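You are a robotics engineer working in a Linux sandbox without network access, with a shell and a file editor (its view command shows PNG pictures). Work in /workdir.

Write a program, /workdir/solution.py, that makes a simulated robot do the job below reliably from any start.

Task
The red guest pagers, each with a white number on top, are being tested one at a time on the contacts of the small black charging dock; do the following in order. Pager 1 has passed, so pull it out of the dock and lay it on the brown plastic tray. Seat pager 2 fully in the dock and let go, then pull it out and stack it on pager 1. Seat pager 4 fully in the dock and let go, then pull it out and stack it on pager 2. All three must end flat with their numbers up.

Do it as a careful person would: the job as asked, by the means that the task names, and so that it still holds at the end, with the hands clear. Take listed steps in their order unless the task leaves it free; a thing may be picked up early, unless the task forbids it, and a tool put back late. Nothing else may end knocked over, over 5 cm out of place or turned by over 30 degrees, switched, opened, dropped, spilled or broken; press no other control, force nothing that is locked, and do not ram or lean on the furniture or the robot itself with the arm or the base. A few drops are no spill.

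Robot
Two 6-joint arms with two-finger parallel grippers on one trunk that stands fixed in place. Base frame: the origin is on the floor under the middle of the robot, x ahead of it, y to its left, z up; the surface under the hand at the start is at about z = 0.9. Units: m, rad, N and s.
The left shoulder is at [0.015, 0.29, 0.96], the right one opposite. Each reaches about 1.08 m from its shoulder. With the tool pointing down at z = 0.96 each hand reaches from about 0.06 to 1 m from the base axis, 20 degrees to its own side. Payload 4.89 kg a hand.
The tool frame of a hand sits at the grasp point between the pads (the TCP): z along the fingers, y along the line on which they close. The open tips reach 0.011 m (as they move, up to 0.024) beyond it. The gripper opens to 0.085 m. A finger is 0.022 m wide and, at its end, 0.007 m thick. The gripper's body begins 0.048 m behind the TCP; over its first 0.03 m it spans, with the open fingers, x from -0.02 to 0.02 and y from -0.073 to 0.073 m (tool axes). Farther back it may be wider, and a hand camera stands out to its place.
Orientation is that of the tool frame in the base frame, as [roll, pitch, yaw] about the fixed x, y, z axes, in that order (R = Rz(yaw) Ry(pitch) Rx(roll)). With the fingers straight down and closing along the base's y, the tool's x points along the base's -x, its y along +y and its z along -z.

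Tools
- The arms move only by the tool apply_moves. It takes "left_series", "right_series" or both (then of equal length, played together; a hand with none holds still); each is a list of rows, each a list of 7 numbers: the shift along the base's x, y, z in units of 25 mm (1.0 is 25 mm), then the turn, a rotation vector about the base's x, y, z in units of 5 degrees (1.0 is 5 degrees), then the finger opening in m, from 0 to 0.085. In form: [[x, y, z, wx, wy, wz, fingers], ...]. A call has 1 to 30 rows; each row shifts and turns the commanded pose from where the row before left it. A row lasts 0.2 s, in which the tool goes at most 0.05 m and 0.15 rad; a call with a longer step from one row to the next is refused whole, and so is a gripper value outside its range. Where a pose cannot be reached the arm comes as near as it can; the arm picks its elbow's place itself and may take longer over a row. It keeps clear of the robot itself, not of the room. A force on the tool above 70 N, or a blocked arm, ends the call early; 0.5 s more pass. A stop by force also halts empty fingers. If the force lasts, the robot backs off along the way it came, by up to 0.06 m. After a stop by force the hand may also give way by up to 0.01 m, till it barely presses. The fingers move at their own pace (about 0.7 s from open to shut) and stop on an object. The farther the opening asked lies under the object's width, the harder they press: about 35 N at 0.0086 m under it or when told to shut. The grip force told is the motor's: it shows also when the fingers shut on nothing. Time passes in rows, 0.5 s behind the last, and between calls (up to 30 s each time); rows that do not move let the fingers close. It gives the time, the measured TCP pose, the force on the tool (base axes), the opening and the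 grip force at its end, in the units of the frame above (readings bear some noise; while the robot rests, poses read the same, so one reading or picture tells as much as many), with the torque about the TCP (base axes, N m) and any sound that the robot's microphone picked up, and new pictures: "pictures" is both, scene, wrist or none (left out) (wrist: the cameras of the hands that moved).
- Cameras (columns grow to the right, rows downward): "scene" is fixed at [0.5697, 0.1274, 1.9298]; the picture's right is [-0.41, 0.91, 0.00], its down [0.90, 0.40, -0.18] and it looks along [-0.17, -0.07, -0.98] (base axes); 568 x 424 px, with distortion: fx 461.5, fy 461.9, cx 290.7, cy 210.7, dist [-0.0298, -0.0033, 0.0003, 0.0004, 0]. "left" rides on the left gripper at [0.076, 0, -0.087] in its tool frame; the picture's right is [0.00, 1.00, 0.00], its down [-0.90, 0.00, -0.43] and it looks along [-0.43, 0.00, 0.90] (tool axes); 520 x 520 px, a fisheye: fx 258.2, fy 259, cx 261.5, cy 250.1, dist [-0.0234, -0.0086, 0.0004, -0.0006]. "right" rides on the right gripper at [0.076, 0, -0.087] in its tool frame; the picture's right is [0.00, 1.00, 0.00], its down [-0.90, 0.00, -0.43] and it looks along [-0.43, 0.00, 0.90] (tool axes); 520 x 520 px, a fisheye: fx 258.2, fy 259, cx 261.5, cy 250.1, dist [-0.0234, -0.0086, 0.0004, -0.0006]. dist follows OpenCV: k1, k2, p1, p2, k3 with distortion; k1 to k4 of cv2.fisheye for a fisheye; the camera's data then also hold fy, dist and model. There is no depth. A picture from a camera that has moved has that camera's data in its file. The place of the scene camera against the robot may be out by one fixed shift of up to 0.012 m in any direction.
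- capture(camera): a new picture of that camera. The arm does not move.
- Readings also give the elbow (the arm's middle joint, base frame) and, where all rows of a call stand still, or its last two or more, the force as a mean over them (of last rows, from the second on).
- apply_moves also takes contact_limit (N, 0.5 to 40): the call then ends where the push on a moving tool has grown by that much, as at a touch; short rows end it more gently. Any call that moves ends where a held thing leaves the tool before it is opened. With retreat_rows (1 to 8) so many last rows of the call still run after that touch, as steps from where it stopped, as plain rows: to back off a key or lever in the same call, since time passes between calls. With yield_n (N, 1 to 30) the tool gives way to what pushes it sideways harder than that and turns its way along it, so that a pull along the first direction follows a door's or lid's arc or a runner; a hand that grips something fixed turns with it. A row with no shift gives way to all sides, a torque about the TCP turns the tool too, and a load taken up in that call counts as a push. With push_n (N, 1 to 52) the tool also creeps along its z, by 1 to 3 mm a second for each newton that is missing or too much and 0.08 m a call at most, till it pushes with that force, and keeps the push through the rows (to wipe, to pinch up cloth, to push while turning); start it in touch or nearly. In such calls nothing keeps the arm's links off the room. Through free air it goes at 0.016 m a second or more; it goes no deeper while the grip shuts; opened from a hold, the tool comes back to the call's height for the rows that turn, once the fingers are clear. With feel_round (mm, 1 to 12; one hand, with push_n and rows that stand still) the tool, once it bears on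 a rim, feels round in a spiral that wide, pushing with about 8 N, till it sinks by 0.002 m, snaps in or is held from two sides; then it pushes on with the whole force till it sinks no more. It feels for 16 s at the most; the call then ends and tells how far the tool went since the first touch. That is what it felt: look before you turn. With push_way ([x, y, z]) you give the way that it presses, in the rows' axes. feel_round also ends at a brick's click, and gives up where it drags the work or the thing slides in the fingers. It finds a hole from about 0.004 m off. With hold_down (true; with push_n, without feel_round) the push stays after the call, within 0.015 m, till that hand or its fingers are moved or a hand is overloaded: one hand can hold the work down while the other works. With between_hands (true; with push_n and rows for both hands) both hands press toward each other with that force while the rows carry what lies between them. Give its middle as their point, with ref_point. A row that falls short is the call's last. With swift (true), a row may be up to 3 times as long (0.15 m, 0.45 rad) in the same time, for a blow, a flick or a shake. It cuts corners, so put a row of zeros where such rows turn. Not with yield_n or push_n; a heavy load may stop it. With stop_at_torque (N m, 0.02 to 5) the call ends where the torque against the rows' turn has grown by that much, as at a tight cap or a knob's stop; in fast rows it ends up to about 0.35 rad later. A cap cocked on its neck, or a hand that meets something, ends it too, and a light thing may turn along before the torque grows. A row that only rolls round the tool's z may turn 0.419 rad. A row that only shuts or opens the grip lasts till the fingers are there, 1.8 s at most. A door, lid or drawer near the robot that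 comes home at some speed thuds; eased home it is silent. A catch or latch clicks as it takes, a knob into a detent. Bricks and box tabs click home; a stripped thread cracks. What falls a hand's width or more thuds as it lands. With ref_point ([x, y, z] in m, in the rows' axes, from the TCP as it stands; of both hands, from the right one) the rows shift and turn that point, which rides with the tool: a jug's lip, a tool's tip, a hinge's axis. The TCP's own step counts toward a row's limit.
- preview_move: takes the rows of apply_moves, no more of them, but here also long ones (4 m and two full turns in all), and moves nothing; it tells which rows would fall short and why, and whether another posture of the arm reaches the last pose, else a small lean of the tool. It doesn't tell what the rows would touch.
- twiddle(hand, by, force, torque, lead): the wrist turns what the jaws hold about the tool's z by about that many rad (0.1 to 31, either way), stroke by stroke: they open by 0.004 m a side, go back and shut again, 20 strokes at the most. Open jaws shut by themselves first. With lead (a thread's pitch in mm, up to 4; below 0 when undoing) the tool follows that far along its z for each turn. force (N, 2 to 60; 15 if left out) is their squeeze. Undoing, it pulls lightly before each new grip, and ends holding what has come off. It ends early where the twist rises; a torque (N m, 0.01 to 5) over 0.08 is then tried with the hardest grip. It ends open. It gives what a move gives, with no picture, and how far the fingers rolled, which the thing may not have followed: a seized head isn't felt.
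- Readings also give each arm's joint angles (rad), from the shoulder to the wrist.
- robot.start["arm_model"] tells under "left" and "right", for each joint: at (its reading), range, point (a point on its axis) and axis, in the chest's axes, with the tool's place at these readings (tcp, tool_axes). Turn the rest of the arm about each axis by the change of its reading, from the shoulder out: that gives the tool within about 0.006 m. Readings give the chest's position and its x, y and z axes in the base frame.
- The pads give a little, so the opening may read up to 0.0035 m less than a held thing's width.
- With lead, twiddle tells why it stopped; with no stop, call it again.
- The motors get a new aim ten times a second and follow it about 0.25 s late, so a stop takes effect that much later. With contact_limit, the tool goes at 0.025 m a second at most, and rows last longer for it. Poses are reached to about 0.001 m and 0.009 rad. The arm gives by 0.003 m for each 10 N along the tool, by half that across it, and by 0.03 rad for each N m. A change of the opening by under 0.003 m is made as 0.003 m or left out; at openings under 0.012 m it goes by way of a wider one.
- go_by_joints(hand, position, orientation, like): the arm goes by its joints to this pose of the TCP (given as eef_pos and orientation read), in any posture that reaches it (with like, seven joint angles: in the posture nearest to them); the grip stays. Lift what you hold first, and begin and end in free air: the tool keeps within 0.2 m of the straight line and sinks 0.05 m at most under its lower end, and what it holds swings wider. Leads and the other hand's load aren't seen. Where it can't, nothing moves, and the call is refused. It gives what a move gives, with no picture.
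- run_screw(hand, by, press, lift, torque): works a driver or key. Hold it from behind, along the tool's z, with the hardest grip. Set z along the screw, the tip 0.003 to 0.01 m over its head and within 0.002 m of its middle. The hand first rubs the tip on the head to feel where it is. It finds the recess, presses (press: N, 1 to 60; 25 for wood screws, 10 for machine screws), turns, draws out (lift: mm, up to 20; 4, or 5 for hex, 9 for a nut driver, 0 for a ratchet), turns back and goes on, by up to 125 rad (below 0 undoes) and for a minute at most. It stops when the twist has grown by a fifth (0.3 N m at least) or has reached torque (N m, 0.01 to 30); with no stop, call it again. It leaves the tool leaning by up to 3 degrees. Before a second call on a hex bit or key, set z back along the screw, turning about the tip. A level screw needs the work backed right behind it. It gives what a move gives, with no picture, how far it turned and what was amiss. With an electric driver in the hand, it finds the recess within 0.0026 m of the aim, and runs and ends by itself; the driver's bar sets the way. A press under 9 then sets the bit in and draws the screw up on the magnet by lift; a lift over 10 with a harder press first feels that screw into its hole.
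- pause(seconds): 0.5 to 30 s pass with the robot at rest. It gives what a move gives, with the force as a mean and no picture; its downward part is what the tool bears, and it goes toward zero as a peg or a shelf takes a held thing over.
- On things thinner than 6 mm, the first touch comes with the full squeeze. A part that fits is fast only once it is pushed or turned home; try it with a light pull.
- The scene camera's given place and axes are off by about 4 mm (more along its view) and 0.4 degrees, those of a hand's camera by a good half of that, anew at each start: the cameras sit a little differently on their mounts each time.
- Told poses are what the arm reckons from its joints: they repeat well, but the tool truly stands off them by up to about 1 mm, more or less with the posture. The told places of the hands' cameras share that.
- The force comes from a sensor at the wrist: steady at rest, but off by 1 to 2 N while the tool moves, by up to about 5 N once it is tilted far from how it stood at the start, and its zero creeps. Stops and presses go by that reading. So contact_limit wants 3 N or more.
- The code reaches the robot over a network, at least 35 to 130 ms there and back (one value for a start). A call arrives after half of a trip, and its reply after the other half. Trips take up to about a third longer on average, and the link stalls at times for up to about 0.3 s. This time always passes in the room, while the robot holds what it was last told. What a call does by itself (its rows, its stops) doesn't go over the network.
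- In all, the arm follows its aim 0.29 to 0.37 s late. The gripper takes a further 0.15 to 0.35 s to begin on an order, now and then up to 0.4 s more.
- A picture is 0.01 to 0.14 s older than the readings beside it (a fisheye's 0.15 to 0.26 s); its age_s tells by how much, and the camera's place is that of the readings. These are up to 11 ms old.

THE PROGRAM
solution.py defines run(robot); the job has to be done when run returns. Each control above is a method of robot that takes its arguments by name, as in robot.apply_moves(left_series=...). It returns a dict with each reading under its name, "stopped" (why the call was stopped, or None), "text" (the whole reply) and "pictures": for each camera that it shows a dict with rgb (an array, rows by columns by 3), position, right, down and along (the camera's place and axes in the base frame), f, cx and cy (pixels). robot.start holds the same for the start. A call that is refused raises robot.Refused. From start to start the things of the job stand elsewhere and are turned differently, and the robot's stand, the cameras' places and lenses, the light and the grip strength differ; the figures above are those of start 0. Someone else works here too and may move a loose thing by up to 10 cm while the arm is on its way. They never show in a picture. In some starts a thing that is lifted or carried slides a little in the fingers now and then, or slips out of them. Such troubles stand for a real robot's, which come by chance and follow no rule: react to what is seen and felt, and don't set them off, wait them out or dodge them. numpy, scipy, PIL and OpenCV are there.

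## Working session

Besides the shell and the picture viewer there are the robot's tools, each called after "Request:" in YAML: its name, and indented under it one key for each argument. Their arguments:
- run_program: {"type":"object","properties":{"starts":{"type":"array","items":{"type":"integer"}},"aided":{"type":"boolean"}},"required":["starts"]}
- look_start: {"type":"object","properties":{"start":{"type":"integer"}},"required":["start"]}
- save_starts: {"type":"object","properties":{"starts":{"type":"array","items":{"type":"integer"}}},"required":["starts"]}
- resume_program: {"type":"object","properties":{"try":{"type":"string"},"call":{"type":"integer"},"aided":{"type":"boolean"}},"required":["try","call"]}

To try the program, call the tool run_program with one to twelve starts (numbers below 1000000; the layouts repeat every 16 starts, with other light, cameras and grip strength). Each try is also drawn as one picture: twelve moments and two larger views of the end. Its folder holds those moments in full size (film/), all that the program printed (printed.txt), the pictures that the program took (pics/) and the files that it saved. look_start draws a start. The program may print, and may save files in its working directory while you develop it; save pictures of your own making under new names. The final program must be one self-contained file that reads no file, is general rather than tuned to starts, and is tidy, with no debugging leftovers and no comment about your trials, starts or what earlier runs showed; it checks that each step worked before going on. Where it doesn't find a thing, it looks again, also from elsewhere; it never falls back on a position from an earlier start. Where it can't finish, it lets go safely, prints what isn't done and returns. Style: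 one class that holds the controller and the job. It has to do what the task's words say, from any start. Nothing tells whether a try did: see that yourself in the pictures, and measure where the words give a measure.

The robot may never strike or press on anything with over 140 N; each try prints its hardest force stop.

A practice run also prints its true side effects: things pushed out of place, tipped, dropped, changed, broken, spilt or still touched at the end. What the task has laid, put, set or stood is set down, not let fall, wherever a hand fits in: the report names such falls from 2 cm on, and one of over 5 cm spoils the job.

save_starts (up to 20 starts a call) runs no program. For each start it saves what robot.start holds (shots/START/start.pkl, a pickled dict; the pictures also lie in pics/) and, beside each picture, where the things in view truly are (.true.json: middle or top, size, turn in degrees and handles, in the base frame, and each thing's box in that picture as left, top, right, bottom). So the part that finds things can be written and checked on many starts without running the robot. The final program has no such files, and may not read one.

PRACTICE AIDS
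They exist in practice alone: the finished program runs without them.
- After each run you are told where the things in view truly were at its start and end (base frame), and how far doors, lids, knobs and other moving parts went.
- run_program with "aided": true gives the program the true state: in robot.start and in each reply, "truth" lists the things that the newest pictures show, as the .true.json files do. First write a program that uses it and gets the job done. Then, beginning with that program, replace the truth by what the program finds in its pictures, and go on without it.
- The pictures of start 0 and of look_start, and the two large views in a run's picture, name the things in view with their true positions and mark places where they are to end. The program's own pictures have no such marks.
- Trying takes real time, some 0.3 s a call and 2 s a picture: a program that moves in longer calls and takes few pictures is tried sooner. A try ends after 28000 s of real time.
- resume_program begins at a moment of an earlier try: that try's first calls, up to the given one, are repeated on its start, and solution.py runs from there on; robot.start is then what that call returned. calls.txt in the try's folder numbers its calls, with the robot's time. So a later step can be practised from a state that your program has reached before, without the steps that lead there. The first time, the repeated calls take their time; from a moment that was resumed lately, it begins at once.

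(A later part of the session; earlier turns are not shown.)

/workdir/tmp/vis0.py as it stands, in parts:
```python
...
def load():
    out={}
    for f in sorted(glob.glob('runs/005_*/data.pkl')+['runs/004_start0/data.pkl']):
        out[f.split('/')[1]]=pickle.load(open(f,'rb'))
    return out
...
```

Request:
run_program:
  starts: [100,101,102,103,104,105,106,107]

```text
start 100: the program ran to its end; ended at 159 s after 104 calls; force stops 0; side effects: none; picture: runs/016_start100/film.png
truly, at the start (base frame, m): guest pager middle [0.768, -0.04, 0.921], turned 90.0 degrees; order tray top [0.442, 0.237, 0.903], turned 80.0 degrees; guest pager middle [0.403, -0.027, 0.912], turned -44.0 degrees; pager dock top [0.768, -0.04, 0.91], turned -90.0 degrees; guest pager middle [0.591, -0.064, 0.912], turned -124.0 degrees; reader four key middle [0.554, -0.303, 0.936], slid to -0.0 (shut 0.0, open 0.004); reader one key middle [0.58, -0.303, 0.936], slid to -0.0 (shut 0.0, open 0.004); reader seven key middle [0.528, -0.303, 0.936], slid to -0.0 (shut 0.0, open 0.004); reader five key middle [0.554, -0.33, 0.936], slid to -0.0 (shut 0.0, open 0.004); reader two key middle [0.58, -0.33, 0.936], slid to -0.0 (shut 0.0, open 0.004); reader eight key middle [0.528, -0.33, 0.936], slid to -0.0 (shut 0.0, open 0.004); reader clear key middle [0.502, -0.303, 0.936], slid to -0.0 (shut 0.0, open 0.004); reader zero key middle [0.502, -0.33, 0.936], slid to -0.0 (shut 0.0, open 0.004); reader six key middle [0.554, -0.357, 0.936], slid to -0.0 (shut 0.0, open 0.004); reader three key middle [0.58, -0.357, 0.936], slid to -0.0 (shut 0.0, open 0.004); reader nine key middle [0.528, -0.357, 0.936], slid to -0.0 (shut 0.0, open 0.004)
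truly, at the end (base frame, m): guest pager middle [0.435, 0.245, 0.916], turned 82.0 degrees; order tray top [0.442, 0.237, 0.903], turned 80.0 degrees; guest pager middle [0.433, 0.245, 0.94], turned -8.0 degrees; pager dock top [0.768, -0.04, 0.91], turned -90.0 degrees; guest pager middle [0.434, 0.244, 0.964], turned -98.0 degrees; bain marie heat dial middle [0.514, 0.53, 0.95], turned to 270.0 degrees (shut 270.0, open 0.0); paper napkin middle [0.398, 0.548, 0.9], its own corners [[0.498, 0.5, 0.9], [0.498, 0.5, 0.901], [0.298, 0.5, 0.9], [0.298, 0.5, 0.9]], 51% lying open; juice key middle [0.612, -0.588, 1.024], slid to -0.0 (shut 0.0, open 0.004); soda key middle [0.612, -0.63, 1.024], slid to -0.0 (shut 0.0, open 0.004); pan lid middle [0.687, 0.567, 1.13], turned -90.0 degrees; clear key middle [0.612, -0.672, 1.024], slid to -0.0 (shut 0.0, open 0.004); cash key middle [0.612, -0.714, 1.024], slid to -0.0 (shut 0.0, open 0.004)
truly, parts that move: reader four key slides from 0 (shut) to 4 (open) mm: -0 at the start, -0 to -0 on the way, -0 at the end; reader one key slides from 0 (shut) to 4 (open) mm: -0 at the start, -0 to -0 on the way, -0 at the end; reader seven key slides from 0 (shut) to 4 (open) mm: -0 at the start, -0 to -0 on the way, -0 at the end; reader five key slides from 0 (shut) to 4 (open) mm: -0 at the start, -0 to -0 on the way, -0 at the end; reader two key slides from 0 (shut) to 4 (open) mm: -0 at the start, -0 to -0 on the way, -0 at the end; reader eight key slides from 0 (shut) to 4 (open) mm: -0 at the start, -0 to -0 on the way, -0 at the end; reader clear key slides from 0 (shut) to 4 (open) mm: -0 at the start, -0 to -0 on the way, -0 at the end; reader zero key slides from 0 (shut) to 4 (open) mm: -0 at the start, -0 to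 -0 on the way, -0 at the end
Done: lay pager 1 on the tray.
Done: seat pager 2 in the dock.
Done: stack pager 2 on pager 1.
Done: seat pager 4 in the dock.
Done: stack pager 4 on pager 2.

start 101: the program ran to its end; ended at 202 s after 131 calls; force stops 0; side effects: none; picture: runs/016_start101/film.png
truly, at the start (base frame, m): guest pager middle [0.768, -0.04, 0.921], turned 90.0 degrees; order tray top [0.495, 0.295, 0.903], turned 164.0 degrees; guest pager middle [0.355, -0.07, 0.912], turned 69.0 degrees; pager dock top [0.768, -0.04, 0.91], turned -90.0 degrees; guest pager middle [0.511, -0.148, 0.912], turned 45.0 degrees; reader seven key middle [0.528, -0.303, 0.936], slid to -0.0 (shut 0.0, open 0.004); reader clear key middle [0.502, -0.303, 0.936], slid to -0.0 (shut 0.0, open 0.004); reader four key middle [0.554, -0.303, 0.936], slid to -0.0 (shut 0.0, open 0.004); reader one key middle [0.58, -0.303, 0.936], slid to -0.0 (shut 0.0, open 0.004); reader eight key middle [0.528, -0.33, 0.936], slid to -0.0 (shut 0.0, open 0.004); reader zero key middle [0.502, -0.33, 0.936], slid to -0.0 (shut 0.0, open 0.004); reader five key middle [0.554, -0.33, 0.936], slid to -0.0 (shut 0.0, open 0.004); reader two key middle [0.58, -0.33, 0.936], slid to -0.0 (shut 0.0, open 0.004); reader nine key middle [0.528, -0.357, 0.936], slid to -0.0 (shut 0.0, open 0.004); reader ok key middle [0.502, -0.357, 0.936], slid to -0.0 (shut 0.0, open 0.004); reader six key middle [0.554, -0.357, 0.936], slid to -0.0 (shut 0.0, open 0.004)
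truly, at the end (base frame, m): guest pager middle [0.479, 0.29, 0.916], turned 72.0 degrees; order tray top [0.495, 0.295, 0.903], turned 164.0 degrees; guest pager middle [0.479, 0.291, 0.94], turned 72.0 degrees; pager dock top [0.768, -0.04, 0.91], turned -90.0 degrees; guest pager middle [0.479, 0.292, 0.964], turned 72.0 degrees; bain marie heat dial middle [0.514, 0.53, 0.95], turned to 270.0 degrees (shut 270.0, open 0.0); paper napkin middle [0.398, 0.548, 0.9], its own corners [[0.498, 0.5, 0.9], [0.498, 0.5, 0.901], [0.298, 0.5, 0.9], [0.298, 0.5, 0.9]], 51% lying open; juice key middle [0.612, -0.588, 1.024], slid to -0.0 (shut 0.0, open 0.004); soda key middle [0.612, -0.63, 1.024], slid to -0.0 (shut 0.0, open 0.004); pan lid middle [0.687, 0.567, 1.13], turned -90.0 degrees; clear key middle [0.612, -0.672, 1.024], slid to -0.0 (shut 0.0, open 0.004); cash key middle [0.612, -0.714, 1.024], slid to -0.0 (shut 0.0, open 0.004)
truly, parts that move: reader seven key slides from 0 (shut) to 4 (open) mm: -0 at the start, -0 to -0 on the way, -0 at the end; reader clear key slides from 0 (shut) to 4 (open) mm: -0 at the start, -0 to -0 on the way, -0 at the end; reader four key slides from 0 (shut) to 4 (open) mm: -0 at the start, -0 to -0 on the way, -0 at the end; reader one key slides from 0 (shut) to 4 (open) mm: -0 at the start, -0 to -0 on the way, -0 at the end; reader eight key slides from 0 (shut) to 4 (open) mm: -0 at the start, -0 to -0 on the way, -0 at the end; reader zero key slides from 0 (shut) to 4 (open) mm: -0 at the start, -0 to -0 on the way, -0 at the end; reader five key slides from 0 (shut) to 4 (open) mm: -0 at the start, -0 to -0 on the way, -0 at the end; reader two key slides from 0 (shut) to 4 (open) mm: -0 at the start, -0 to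 -0 on the way, -0 at the end
Pager 1 slipped out of the fingers.
Done: lay pager 1 on the tray.
Done: seat pager 2 in the dock.
Done: stack pager 2 on pager 1.
Done: seat pager 4 in the dock.
Pager 4 slipped out of the fingers.
Done: stack pager 4 on pager 2.

start 102: the program ran to its end; ended at 225 s after 121 calls; force stops 0; side effects: none; picture: runs/016_start102/film.png
truly, at the start (base frame, m): guest pager middle [0.818, 0.01, 0.921], turned 90.0 degrees; order tray top [0.443, 0.292, 0.903], turned 103.0 degrees; guest pager middle [0.61, -0.036, 0.912], turned 17.0 degrees; pager dock top [0.818, 0.01, 0.91], turned -90.0 degrees; guest pager middle [0.654, -0.169, 0.912], turned -26.0 degrees; reader clear key middle [0.552, -0.253, 0.936], slid to -0.0 (shut 0.0, open 0.004); reader seven key middle [0.578, -0.253, 0.936], slid to -0.0 (shut 0.0, open 0.004); reader zero key middle [0.552, -0.28, 0.936], slid to -0.0 (shut 0.0, open 0.004); reader eight key middle [0.578, -0.28, 0.936], slid to -0.0 (shut 0.0, open 0.004); reader four key middle [0.604, -0.253, 0.936], slid to -0.0 (shut 0.0, open 0.004); reader ok key middle [0.552, -0.307, 0.936], slid to -0.0 (shut 0.0, open 0.004); reader five key middle [0.604, -0.28, 0.936], slid to -0.0 (shut 0.0, open 0.004); reader nine key middle [0.578, -0.307, 0.936], slid to -0.0 (shut 0.0, open 0.004); reader one key middle [0.63, -0.253, 0.936], slid to -0.0 (shut 0.0, open 0.004); reader six key middle [0.604, -0.307, 0.936], slid to -0.0 (shut 0.0, open 0.004); reader two key middle [0.63, -0.28, 0.936], slid to -0.0 (shut 0.0, open 0.004)
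truly, at the end (base frame, m): guest pager middle [0.46, 0.293, 0.916], turned 116.0 degrees; order tray top [0.443, 0.292, 0.903], turned 103.0 degrees; guest pager middle [0.46, 0.295, 0.94], turned -64.0 degrees; pager dock top [0.818, 0.01, 0.91], turned -90.0 degrees; guest pager middle [0.46, 0.295, 0.964], turned -64.0 degrees; paper napkin middle [0.448, 0.598, 0.9], its own corners [[0.548, 0.55, 0.9], [0.548, 0.55, 0.901], [0.348, 0.55, 0.9], [0.348, 0.55, 0.9]], 51% lying open; bain marie heat dial middle [0.564, 0.58, 0.95], turned to 270.0 degrees (shut 270.0, open 0.0)
truly, parts that move: reader clear key slides from 0 (shut) to 4 (open) mm: -0 at the start, -0 to -0 on the way, -0 at the end; reader seven key slides from 0 (shut) to 4 (open) mm: -0 at the start, -0 to -0 on the way, -0 at the end; reader zero key slides from 0 (shut) to 4 (open) mm: -0 at the start, -0 to -0 on the way, -0 at the end; reader eight key slides from 0 (shut) to 4 (open) mm: -0 at the start, -0 to -0 on the way, -0 at the end; reader four key slides from 0 (shut) to 4 (open) mm: -0 at the start, -0 to -0 on the way, -0 at the end; reader ok key slides from 0 (shut) to 4 (open) mm: -0 at the start, -0 to -0 on the way, -0 at the end; reader five key slides from 0 (shut) to 4 (open) mm: -0 at the start, -0 to -0 on the way, -0 at the end; reader nine key slides from 0 (shut) to 4 (open) mm: -0 at the start, -0 to -0 on the way, -0 at the end
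Done: lay pager 1 on the tray.
Done: seat pager 2 in the dock.
Done: stack pager 2 on pager 1.
Done: seat pager 4 in the dock.
Done: stack pager 4 on pager 2.

start 103: the program ran to its end; ended at 224 s after 150 calls; force stops 0; side effects: none; picture: runs/016_start103/film.png
truly, at the start (base frame, m): guest pager middle [0.768, -0.04, 0.921], turned 90.0 degrees; order tray top [0.422, 0.217, 0.903], turned -59.0 degrees; guest pager middle [0.484, -0.072, 0.912], turned -80.0 degrees; pager dock top [0.768, -0.04, 0.91], turned -90.0 degrees; guest pager middle [0.585, -0.133, 0.912], turned -11.0 degrees; checker switch middle [0.761, 0.24, 1.025], turned to -26.0 degrees (shut -26.0, open 26.0); guest pager middle [0.62, 0.12, 0.912], turned 90.0 degrees; order tray middle [0.422, 0.217, 0.907], turned -59.0 degrees; teaspoon middle [0.398, -0.22, 0.907], turned 90.0 degrees; reader clear key middle [0.502, -0.303, 0.936], slid to -0.0 (shut 0.0, open 0.004); reader seven key middle [0.528, -0.303, 0.936], slid to -0.0 (shut 0.0, open 0.004); reader four key middle [0.554, -0.303, 0.936], slid to -0.0 (shut 0.0, open 0.004); reader zero key middle [0.502, -0.33, 0.936], slid to -0.0 (shut 0.0, open 0.004); reader eight key middle [0.528, -0.33, 0.936], slid to -0.0 (shut 0.0, open 0.004); reader one key middle [0.58, -0.303, 0.936], slid to -0.0 (shut 0.0, open 0.004); reader five key middle [0.554, -0.33, 0.936], slid to -0.0 (shut 0.0, open 0.004)
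truly, at the end (base frame, m): guest pager middle [0.424, 0.21, 0.916], turned 30.0 degrees; order tray top [0.422, 0.217, 0.903], turned -59.0 degrees; guest pager middle [0.423, 0.21, 0.94], turned -150.0 degrees; pager dock top [0.768, -0.04, 0.91], turned -90.0 degrees; guest pager middle [0.423, 0.211, 0.964], turned -59.0 degrees; bain marie heat dial middle [0.514, 0.53, 0.95], turned to 270.0 degrees (shut 270.0, open 0.0); paper napkin middle [0.398, 0.548, 0.9], its own corners [[0.498, 0.5, 0.9], [0.498, 0.5, 0.901], [0.298, 0.5, 0.9], [0.298, 0.5, 0.9]], 51% lying open; juice key middle [0.612, -0.588, 1.024], slid to -0.0 (shut 0.0, open 0.004); soda key middle [0.612, -0.63, 1.024], slid to -0.0 (shut 0.0, open 0.004); pan lid middle [0.687, 0.567, 1.13], turned -90.0 degrees; clear key middle [0.612, -0.672, 1.024], slid to -0.0 (shut 0.0, open 0.004); cash key middle [0.612, -0.714, 1.024], slid to -0.0 (shut 0.0, open 0.004)
truly, parts that move: checker switch turns from -26 (shut) to 26 (open) degrees: -26 at the start, -26 to -26 on the way, -26 at the end; reader clear key slides from 0 (shut) to 4 (open) mm: -0 at the start, -0 to -0 on the way, -0 at the end; reader seven key slides from 0 (shut) to 4 (open) mm: -0 at the start, -0 to -0 on the way, -0 at the end; reader four key slides from 0 (shut) to 4 (open) mm: -0 at the start, -0 to -0 on the way, -0 at the end; reader zero key slides from 0 (shut) to 4 (open) mm: -0 at the start, -0 to -0 on the way, -0 at the end; reader eight key slides from 0 (shut) to 4 (open) mm: -0 at the start, -0 to -0 on the way, -0 at the end; reader one key slides from 0 (shut) to 4 (open) mm: -0 at the start, -0 to -0 on the way, -0 at the end; reader five key slides from 0 (shut) to 4 (open) mm: -0 at the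 start, -0 to -0 on the way, -0 at the end
Pager 1 slipped out of the fingers.
Done: lay pager 1 on the tray.
Pager 2 slipped out of the fingers.
Done: seat pager 2 in the dock.
Pager 2 slipped out of the fingers.
Done: stack pager 2 on pager 1.
Pager 4 slipped out of the fingers.
Done: seat pager 4 in the dock.
Done: stack pager 4 on pager 2.

start 104: the program ran to its end; ended at 216 s after 126 calls; force stops 0; side effects: none; picture: runs/016_start104/film.png
truly, at the start (base frame, m): guest pager middle [0.768, 0.01, 0.921], turned 90.0 degrees; order tray top [0.487, 0.391, 0.903], turned -171.0 degrees; guest pager middle [0.505, 0.089, 0.912], turned 49.0 degrees; pager dock top [0.768, 0.01, 0.91], turned -90.0 degrees; guest pager middle [0.574, -0.094, 0.912], turned 55.0 degrees; reader seven key middle [0.528, -0.253, 0.936], slid to -0.0 (shut 0.0, open 0.004); reader four key middle [0.554, -0.253, 0.936], slid to -0.0 (shut 0.0, open 0.004); reader clear key middle [0.502, -0.253, 0.936], slid to -0.0 (shut 0.0, open 0.004); reader one key middle [0.58, -0.253, 0.936], slid to -0.0 (shut 0.0, open 0.004); reader eight key middle [0.528, -0.28, 0.936], slid to -0.0 (shut 0.0, open 0.004); reader five key middle [0.554, -0.28, 0.936], slid to -0.0 (shut 0.0, open 0.004); reader zero key middle [0.502, -0.28, 0.936], slid to -0.0 (shut 0.0, open 0.004); reader two key middle [0.58, -0.28, 0.936], slid to -0.0 (shut 0.0, open 0.004); reader nine key middle [0.528, -0.307, 0.936], slid to -0.0 (shut 0.0, open 0.004); reader six key middle [0.554, -0.307, 0.936], slid to -0.0 (shut 0.0, open 0.004); reader ok key middle [0.502, -0.307, 0.936], slid to -0.0 (shut 0.0, open 0.004)
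truly, at the end (base frame, m): guest pager middle [0.465, 0.387, 0.916], turned 98.0 degrees; order tray top [0.487, 0.391, 0.903], turned -171.0 degrees; guest pager middle [0.465, 0.387, 0.94], turned 98.0 degrees; pager dock top [0.768, 0.01, 0.91], turned -90.0 degrees; guest pager middle [0.466, 0.386, 0.964], turned 7.0 degrees; bain marie heat dial middle [0.514, 0.58, 0.95], turned to 270.0 degrees (shut 270.0, open 0.0); paper napkin middle [0.398, 0.598, 0.9], its own corners [[0.498, 0.55, 0.9], [0.498, 0.55, 0.901], [0.298, 0.55, 0.9], [0.298, 0.55, 0.9]], 51% lying open; juice key middle [0.612, -0.538, 1.024], slid to -0.0 (shut 0.0, open 0.004); soda key middle [0.612, -0.58, 1.024], slid to -0.0 (shut 0.0, open 0.004); clear key middle [0.612, -0.622, 1.024], slid to -0.0 (shut 0.0, open 0.004); cash key middle [0.612, -0.664, 1.024], slid to -0.0 (shut 0.0, open 0.004); pan lid middle [0.687, 0.617, 1.13], turned -90.0 degrees
truly, parts that move: reader seven key slides from 0 (shut) to 4 (open) mm: -0 at the start, -0 to -0 on the way, -0 at the end; reader four key slides from 0 (shut) to 4 (open) mm: -0 at the start, -0 to -0 on the way, -0 at the end; reader clear key slides from 0 (shut) to 4 (open) mm: -0 at the start, -0 to -0 on the way, -0 at the end; reader one key slides from 0 (shut) to 4 (open) mm: -0 at the start, -0 to -0 on the way, -0 at the end; reader eight key slides from 0 (shut) to 4 (open) mm: -0 at the start, -0 to -0 on the way, -0 at the end; reader five key slides from 0 (shut) to 4 (open) mm: -0 at the start, -0 to -0 on the way, -0 at the end; reader zero key slides from 0 (shut) to 4 (open) mm: -0 at the start, -0 to -0 on the way, -0 at the end; reader two key slides from 0 (shut) to 4 (open) mm: -0 at the start, -0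 to -0 on the way, -0 at the end
Done: lay pager 1 on the tray.
Done: seat pager 2 in the dock.
Done: stack pager 2 on pager 1.
Done: seat pager 4 in the dock.
Pager 4 slipped out of the fingers.
Done: stack pager 4 on pager 2.

start 105: the program ran to its end; ended at 318 s after 185 calls; force stops 0; side effects: none; picture: runs/016_start105/film.png
truly, at the start (base frame, m): guest pager middle [0.818, -0.04, 0.921], turned 90.0 degrees; order tray top [0.538, 0.331, 0.903], turned -7.0 degrees; guest pager middle [0.465, -0.075, 0.912], turned 1.0 degrees; pager dock top [0.818, -0.04, 0.91], turned -90.0 degrees; guest pager middle [0.609, -0.183, 0.912], turned 22.0 degrees; reader clear key middle [0.552, -0.303, 0.936], slid to -0.0 (shut 0.0, open 0.004); reader zero key middle [0.552, -0.33, 0.936], slid to -0.0 (shut 0.0, open 0.004); reader seven key middle [0.578, -0.303, 0.936], slid to -0.0 (shut 0.0, open 0.004); reader eight key middle [0.578, -0.33, 0.936], slid to -0.0 (shut 0.0, open 0.004); reader ok key middle [0.552, -0.357, 0.936], slid to -0.0 (shut 0.0, open 0.004); reader four key middle [0.604, -0.303, 0.936], slid to -0.0 (shut 0.0, open 0.004); reader nine key middle [0.578, -0.357, 0.936], slid to -0.0 (shut 0.0, open 0.004); reader five key middle [0.604, -0.33, 0.936], slid to -0.0 (shut 0.0, open 0.004); reader one key middle [0.63, -0.303, 0.936], slid to -0.0 (shut 0.0, open 0.004); reader six key middle [0.604, -0.357, 0.936], slid to -0.0 (shut 0.0, open 0.004); teaspoon middle [0.448, -0.22, 0.907], turned 90.0 degrees
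truly, at the end (base frame, m): guest pager middle [0.492, 0.325, 0.916], turned -8.0 degrees; order tray top [0.538, 0.331, 0.903], turned -7.0 degrees; guest pager middle [0.492, 0.326, 0.94], turned -98.0 degrees; pager dock top [0.818, -0.04, 0.91], turned -90.0 degrees; guest pager middle [0.494, 0.328, 0.964], turned -8.0 degrees; paper napkin middle [0.448, 0.548, 0.9], its own corners [[0.548, 0.5, 0.9], [0.548, 0.5, 0.901], [0.348, 0.5, 0.9], [0.348, 0.5, 0.9]], 51% lying open; bain marie heat dial middle [0.564, 0.53, 0.95], turned to 270.0 degrees (shut 270.0, open 0.0)
truly, parts that move: reader clear key slides from 0 (shut) to 4 (open) mm: -0 at the start, -0 to -0 on the way, -0 at the end; reader zero key slides from 0 (shut) to 4 (open) mm: -0 at the start, -0 to -0 on the way, -0 at the end; reader seven key slides from 0 (shut) to 4 (open) mm: -0 at the start, -0 to -0 on the way, -0 at the end; reader eight key slides from 0 (shut) to 4 (open) mm: -0 at the start, -0 to -0 on the way, -0 at the end; reader ok key slides from 0 (shut) to 4 (open) mm: -0 at the start, -0 to -0 on the way, -0 at the end; reader four key slides from 0 (shut) to 4 (open) mm: -0 at the start, -0 to -0 on the way, -0 at the end; reader nine key slides from 0 (shut) to 4 (open) mm: -0 at the start, -0 to -0 on the way, -0 at the end; reader five key slides from 0 (shut) to 4 (open) mm: -0 at the start, -0 to -0 on the way, -0 at the end
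Pager 1 slipped out of the fingers.
Done: lay pager 1 on the tray.
Pager 2 slipped out of the fingers.
Done: seat pager 2 in the dock.
Done: stack pager 2 on pager 1.
Done: seat pager 4 in the dock.
Pager 4 slipped out of the fingers.
Done: stack pager 4 on pager 2.

start 106: the program ran to its end; ended at 175 s after 111 calls; force stops 0; side effects: none; picture: runs/016_start106/film.png
truly, at the start (base frame, m): guest pager middle [0.768, -0.09, 0.921], turned 90.0 degrees; order tray top [0.442, 0.259, 0.903], turned -161.0 degrees; guest pager middle [0.462, -0.043, 0.912], turned -63.0 degrees; pager dock top [0.768, -0.09, 0.91], turned -90.0 degrees; guest pager middle [0.582, -0.25, 0.912], turned -146.0 degrees; reader one key middle [0.58, -0.353, 0.936], slid to -0.0 (shut 0.0, open 0.004); reader four key middle [0.554, -0.353, 0.936], slid to -0.0 (shut 0.0, open 0.004); reader seven key middle [0.528, -0.353, 0.936], slid to -0.0 (shut 0.0, open 0.004); reader clear key middle [0.502, -0.353, 0.936], slid to -0.0 (shut 0.0, open 0.004); reader two key middle [0.58, -0.38, 0.936], slid to -0.0 (shut 0.0, open 0.004); reader five key middle [0.554, -0.38, 0.936], slid to -0.0 (shut 0.0, open 0.004); reader eight key middle [0.528, -0.38, 0.936], slid to -0.0 (shut 0.0, open 0.004); reader zero key middle [0.502, -0.38, 0.936], slid to -0.0 (shut 0.0, open 0.004); reader three key middle [0.58, -0.407, 0.936], slid to -0.0 (shut 0.0, open 0.004); reader six key middle [0.554, -0.407, 0.936], slid to -0.0 (shut 0.0, open 0.004); card reader middle [0.58, -0.38, 0.916], turned -90.0 degrees
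truly, at the end (base frame, m): guest pager middle [0.435, 0.256, 0.916], turned 110.0 degrees; order tray top [0.442, 0.259, 0.903], turned -161.0 degrees; guest pager middle [0.435, 0.256, 0.94], turned -70.0 degrees; pager dock top [0.768, -0.09, 0.91], turned -90.0 degrees; guest pager middle [0.434, 0.257, 0.964], turned -160.0 degrees; paper napkin middle [0.398, 0.498, 0.9], its own corners [[0.498, 0.45, 0.9], [0.498, 0.45, 0.901], [0.298, 0.45, 0.9], [0.298, 0.45, 0.9]], 51% lying open; bain marie heat dial middle [0.514, 0.48, 0.95], turned to 270.0 degrees (shut 270.0, open 0.0); juice key middle [0.612, -0.638, 1.024], slid to -0.0 (shut 0.0, open 0.004); pan lid middle [0.687, 0.517, 1.13], turned -90.0 degrees; soda key middle [0.612, -0.68, 1.024], slid to -0.0 (shut 0.0, open 0.004); reader ok key middle [0.502, -0.407, 0.936], slid to -0.0 (shut 0.0, open 0.004); reader zero key middle [0.502, -0.38, 0.936], slid to -0.0 (shut 0.0, open 0.004)
truly, parts that move: reader one key slides from 0 (shut) to 4 (open) mm: -0 at the start, -0 to -0 on the way, -0 at the end; reader four key slides from 0 (shut) to 4 (open) mm: -0 at the start, -0 to -0 on the way, -0 at the end; reader seven key slides from 0 (shut) to 4 (open) mm: -0 at the start, -0 to -0 on the way, -0 at the end; reader clear key slides from 0 (shut) to 4 (open) mm: -0 at the start, -0 to -0 on the way, -0 at the end; reader two key slides from 0 (shut) to 4 (open) mm: -0 at the start, -0 to -0 on the way, -0 at the end; reader five key slides from 0 (shut) to 4 (open) mm: -0 at the start, -0 to -0 on the way, -0 at the end; reader eight key slides from 0 (shut) to 4 (open) mm: -0 at the start, -0 to -0 on the way, -0 at the end; reader zero key slides from 0 (shut) to 4 (open) mm: -0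 at the start, -0 to -0 on the way, -0 at the end
Done: lay pager 1 on the tray.
Done: seat pager 2 in the dock.
Done: stack pager 2 on pager 1.
Done: seat pager 4 in the dock.
Done: stack pager 4 on pager 2.

start 107: the program ran to its end; ended at 166 s after 104 calls; force stops 0; side effects: none; picture: runs/016_start107/film.png
truly, at the start (base frame, m): guest pager middle [0.818, -0.04, 0.921], turned 90.0 degrees; order tray top [0.467, 0.266, 0.903], turned 2.0 degrees; guest pager middle [0.502, 0.003, 0.912], turned -123.0 degrees; pager dock top [0.818, -0.04, 0.91], turned -90.0 degrees; guest pager middle [0.619, -0.098, 0.912], turned -165.0 degrees; reader clear key middle [0.552, -0.303, 0.936], slid to -0.0 (shut 0.0, open 0.004); reader seven key middle [0.578, -0.303, 0.936], slid to -0.0 (shut 0.0, open 0.004); reader four key middle [0.604, -0.303, 0.936], slid to -0.0 (shut 0.0, open 0.004); reader zero key middle [0.552, -0.33, 0.936], slid to -0.0 (shut 0.0, open 0.004); reader eight key middle [0.578, -0.33, 0.936], slid to -0.0 (shut 0.0, open 0.004); teaspoon middle [0.448, -0.22, 0.907], turned 90.0 degrees; reader one key middle [0.63, -0.303, 0.936], slid to -0.0 (shut 0.0, open 0.004); reader five key middle [0.604, -0.33, 0.936], slid to -0.0 (shut 0.0, open 0.004); reader ok key middle [0.552, -0.357, 0.936], slid to -0.0 (shut 0.0, open 0.004); reader nine key middle [0.578, -0.357, 0.936], slid to -0.0 (shut 0.0, open 0.004); reader two key middle [0.63, -0.33, 0.936], slid to -0.0 (shut 0.0, open 0.004)
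truly, at the end (base frame, m): guest pager middle [0.459, 0.265, 0.916], turned 94.0 degrees; order tray top [0.467, 0.266, 0.903], turned 2.0 degrees; guest pager middle [0.458, 0.266, 0.94], turned -86.0 degrees; pager dock top [0.818, -0.04, 0.91], turned -90.0 degrees; guest pager middle [0.458, 0.266, 0.964], turned -176.0 degrees; paper napkin middle [0.448, 0.548, 0.9], its own corners [[0.548, 0.5, 0.9], [0.548, 0.5, 0.901], [0.348, 0.5, 0.9], [0.348, 0.5, 0.9]], 51% lying open; bain marie heat dial middle [0.564, 0.53, 0.95], turned to 270.0 degrees (shut 270.0, open 0.0)
truly, parts that move: reader clear key slides from 0 (shut) to 4 (open) mm: -0 at the start, -0 to -0 on the way, -0 at the end; reader seven key slides from 0 (shut) to 4 (open) mm: -0 at the start, -0 to -0 on the way, -0 at the end; reader four key slides from 0 (shut) to 4 (open) mm: -0 at the start, -0 to -0 on the way, -0 at the end; reader zero key slides from 0 (shut) to 4 (open) mm: -0 at the start, -0 to -0 on the way, -0 at the end; reader eight key slides from 0 (shut) to 4 (open) mm: -0 at the start, -0 to -0 on the way, -0 at the end; reader one key slides from 0 (shut) to 4 (open) mm: -0 at the start, -0 to -0 on the way, -0 at the end; reader five key slides from 0 (shut) to 4 (open) mm: -0 at the start, -0 to -0 on the way, -0 at the end; reader ok key slides from 0 (shut) to 4 (open) mm: -0 at the start, -0 to -0 on the way, -0 at the end
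Done: lay pager 1 on the tray.
Done: seat pager 2 in the dock.
Done: stack pager 2 on pager 1.
Done: seat pager 4 in the dock.
Done: stack pager 4 on pager 2.
```

```bash
cd /workdir; sed -n '1,3p;38,62p' runs/016_start100/calls.txt | cut -c1-200; ls runs/016_start100/pics | head -80 | tr '\n' ' '
```

```text
1 3.1 s apply_moves
2 6.5 s apply_moves
3 6.6 s capture
38 57.1 s capture
39 59.2 s apply_moves
40 60.9 s apply_moves
41 60.9 s capture
42 62.8 s apply_moves
43 67.7 s apply_moves
44 67.8 s capture
45 69.2 s apply_moves
46 71.8 s apply_moves
47 73.3 s apply_moves
48 75.1 s apply_moves
49 76.7 s pause
50 76.7 s capture
51 78.5 s apply_moves
52 78.6 s capture
53 80.2 s apply_moves
54 80.2 s capture
55 82.4 s apply_moves
56 84.0 s apply_moves
57 84.1 s capture
58 85.8 s apply_moves
59 91.5 s apply_moves
60 91.6 s capture
61 94.0 s apply_moves
62 94.0 s capture
000_left.json 000_left.png 000_right.json 000_right.png 000_scene.json 000_scene.png 004_scene.json 004_scene.png 007_right.json 007_right.png 010_right.json 010_right.png 012_right.json 012_right.png 019_right.json 019_right.png 021_right.json 021_right.png 025_right.json 025_right.png 029_right.json 029_right.png 030_scene.json 030_scene.png 032_right.json 032_right.png 038_right.json 038_right.png 039_scene.json 039_scene.png 041_right.json 041_right.png 044_right.json 044_right.png 046_right.json 046_right.png 050_right.json 050_right.png 054_right.json 054_right.png 061_right.json 061_right.png 064_right.json 064_right.png 066_right.json 066_right.png 070_right.json 070_right.png 074_right.json 074_right.png 076_right.json 076_right.png 083_right.json 083_right.png 086_right.json 086_right.png 088_right.json 088_right.png 092_right.json 092_right.png 095_right.json 095_right.png 103_right.json 103_right.png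 105_right.json 105_right.png 107_right.json 107_right.png 111_right.json 111_right.png 115_right.json 115_right.png 117_right.json 117_right.png 124_right.json 124_right.png 
```

```bash
cd /workdir && cat > tmp/sheet.py <<'EOF'
import sys,glob,json,cv2,numpy as np
rows=[]
for r in sorted(glob.glob(f'runs/{sys.argv[1]}_start*'),key=lambda r:int(r.split('start')[1])):
    calls=[l.split()[3] for l in open(r+'/calls.txt') if l[0].isdigit()]
    pics=sorted(f for f in glob.glob(r+'/pics/*.png') if not f.split('/')[-1].startswith('000'))
    caps=[i for i,c in enumerate(calls) if c=='capture']; assert len(caps)==len(pics),(len(caps),len(pics))
    pos=[np.array(json.load(open(f[:-3]+'json'))['position']) for f in pics]
    seated=[k for k,i in enumerate(caps) if calls[i-1]=='pause']
    near=[k for k in range(len(pics)) if pos[k][2]<1.25 and np.linalg.norm((pos[k]-pos[-1])[:2])<0.17 and pos[k][1]>0.1]
    pick=[max(k for k in near if k<seated[0]),seated[0],max(k for k in near if k<seated[-1]),seated[-1],len(pics)-1]
    tiles=[cv2.resize(cv2.imread(pics[k])[110:430,100:420],(160,160),interpolation=cv2.INTER_AREA) for k in pick]
    cv2.putText(tiles[0],r.split('start')[1]+(' x%d'%len(seated) if len(seated)!=2 else ''),(2,16),0,0.55,(0,255,255),2)
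    rows.append(np.hstack(tiles+[np.zeros((160,12,3),np.uint8)]))
if len(rows)%2: rows.append(rows[0]*0)
h=len(rows)//2
cv2.imwrite('tmp/m.png',np.hstack([np.vstack(rows[:h]),np.vstack(rows[h:])]))
EOF
python tmp/sheet.py 016
```

```text
(no output)
```

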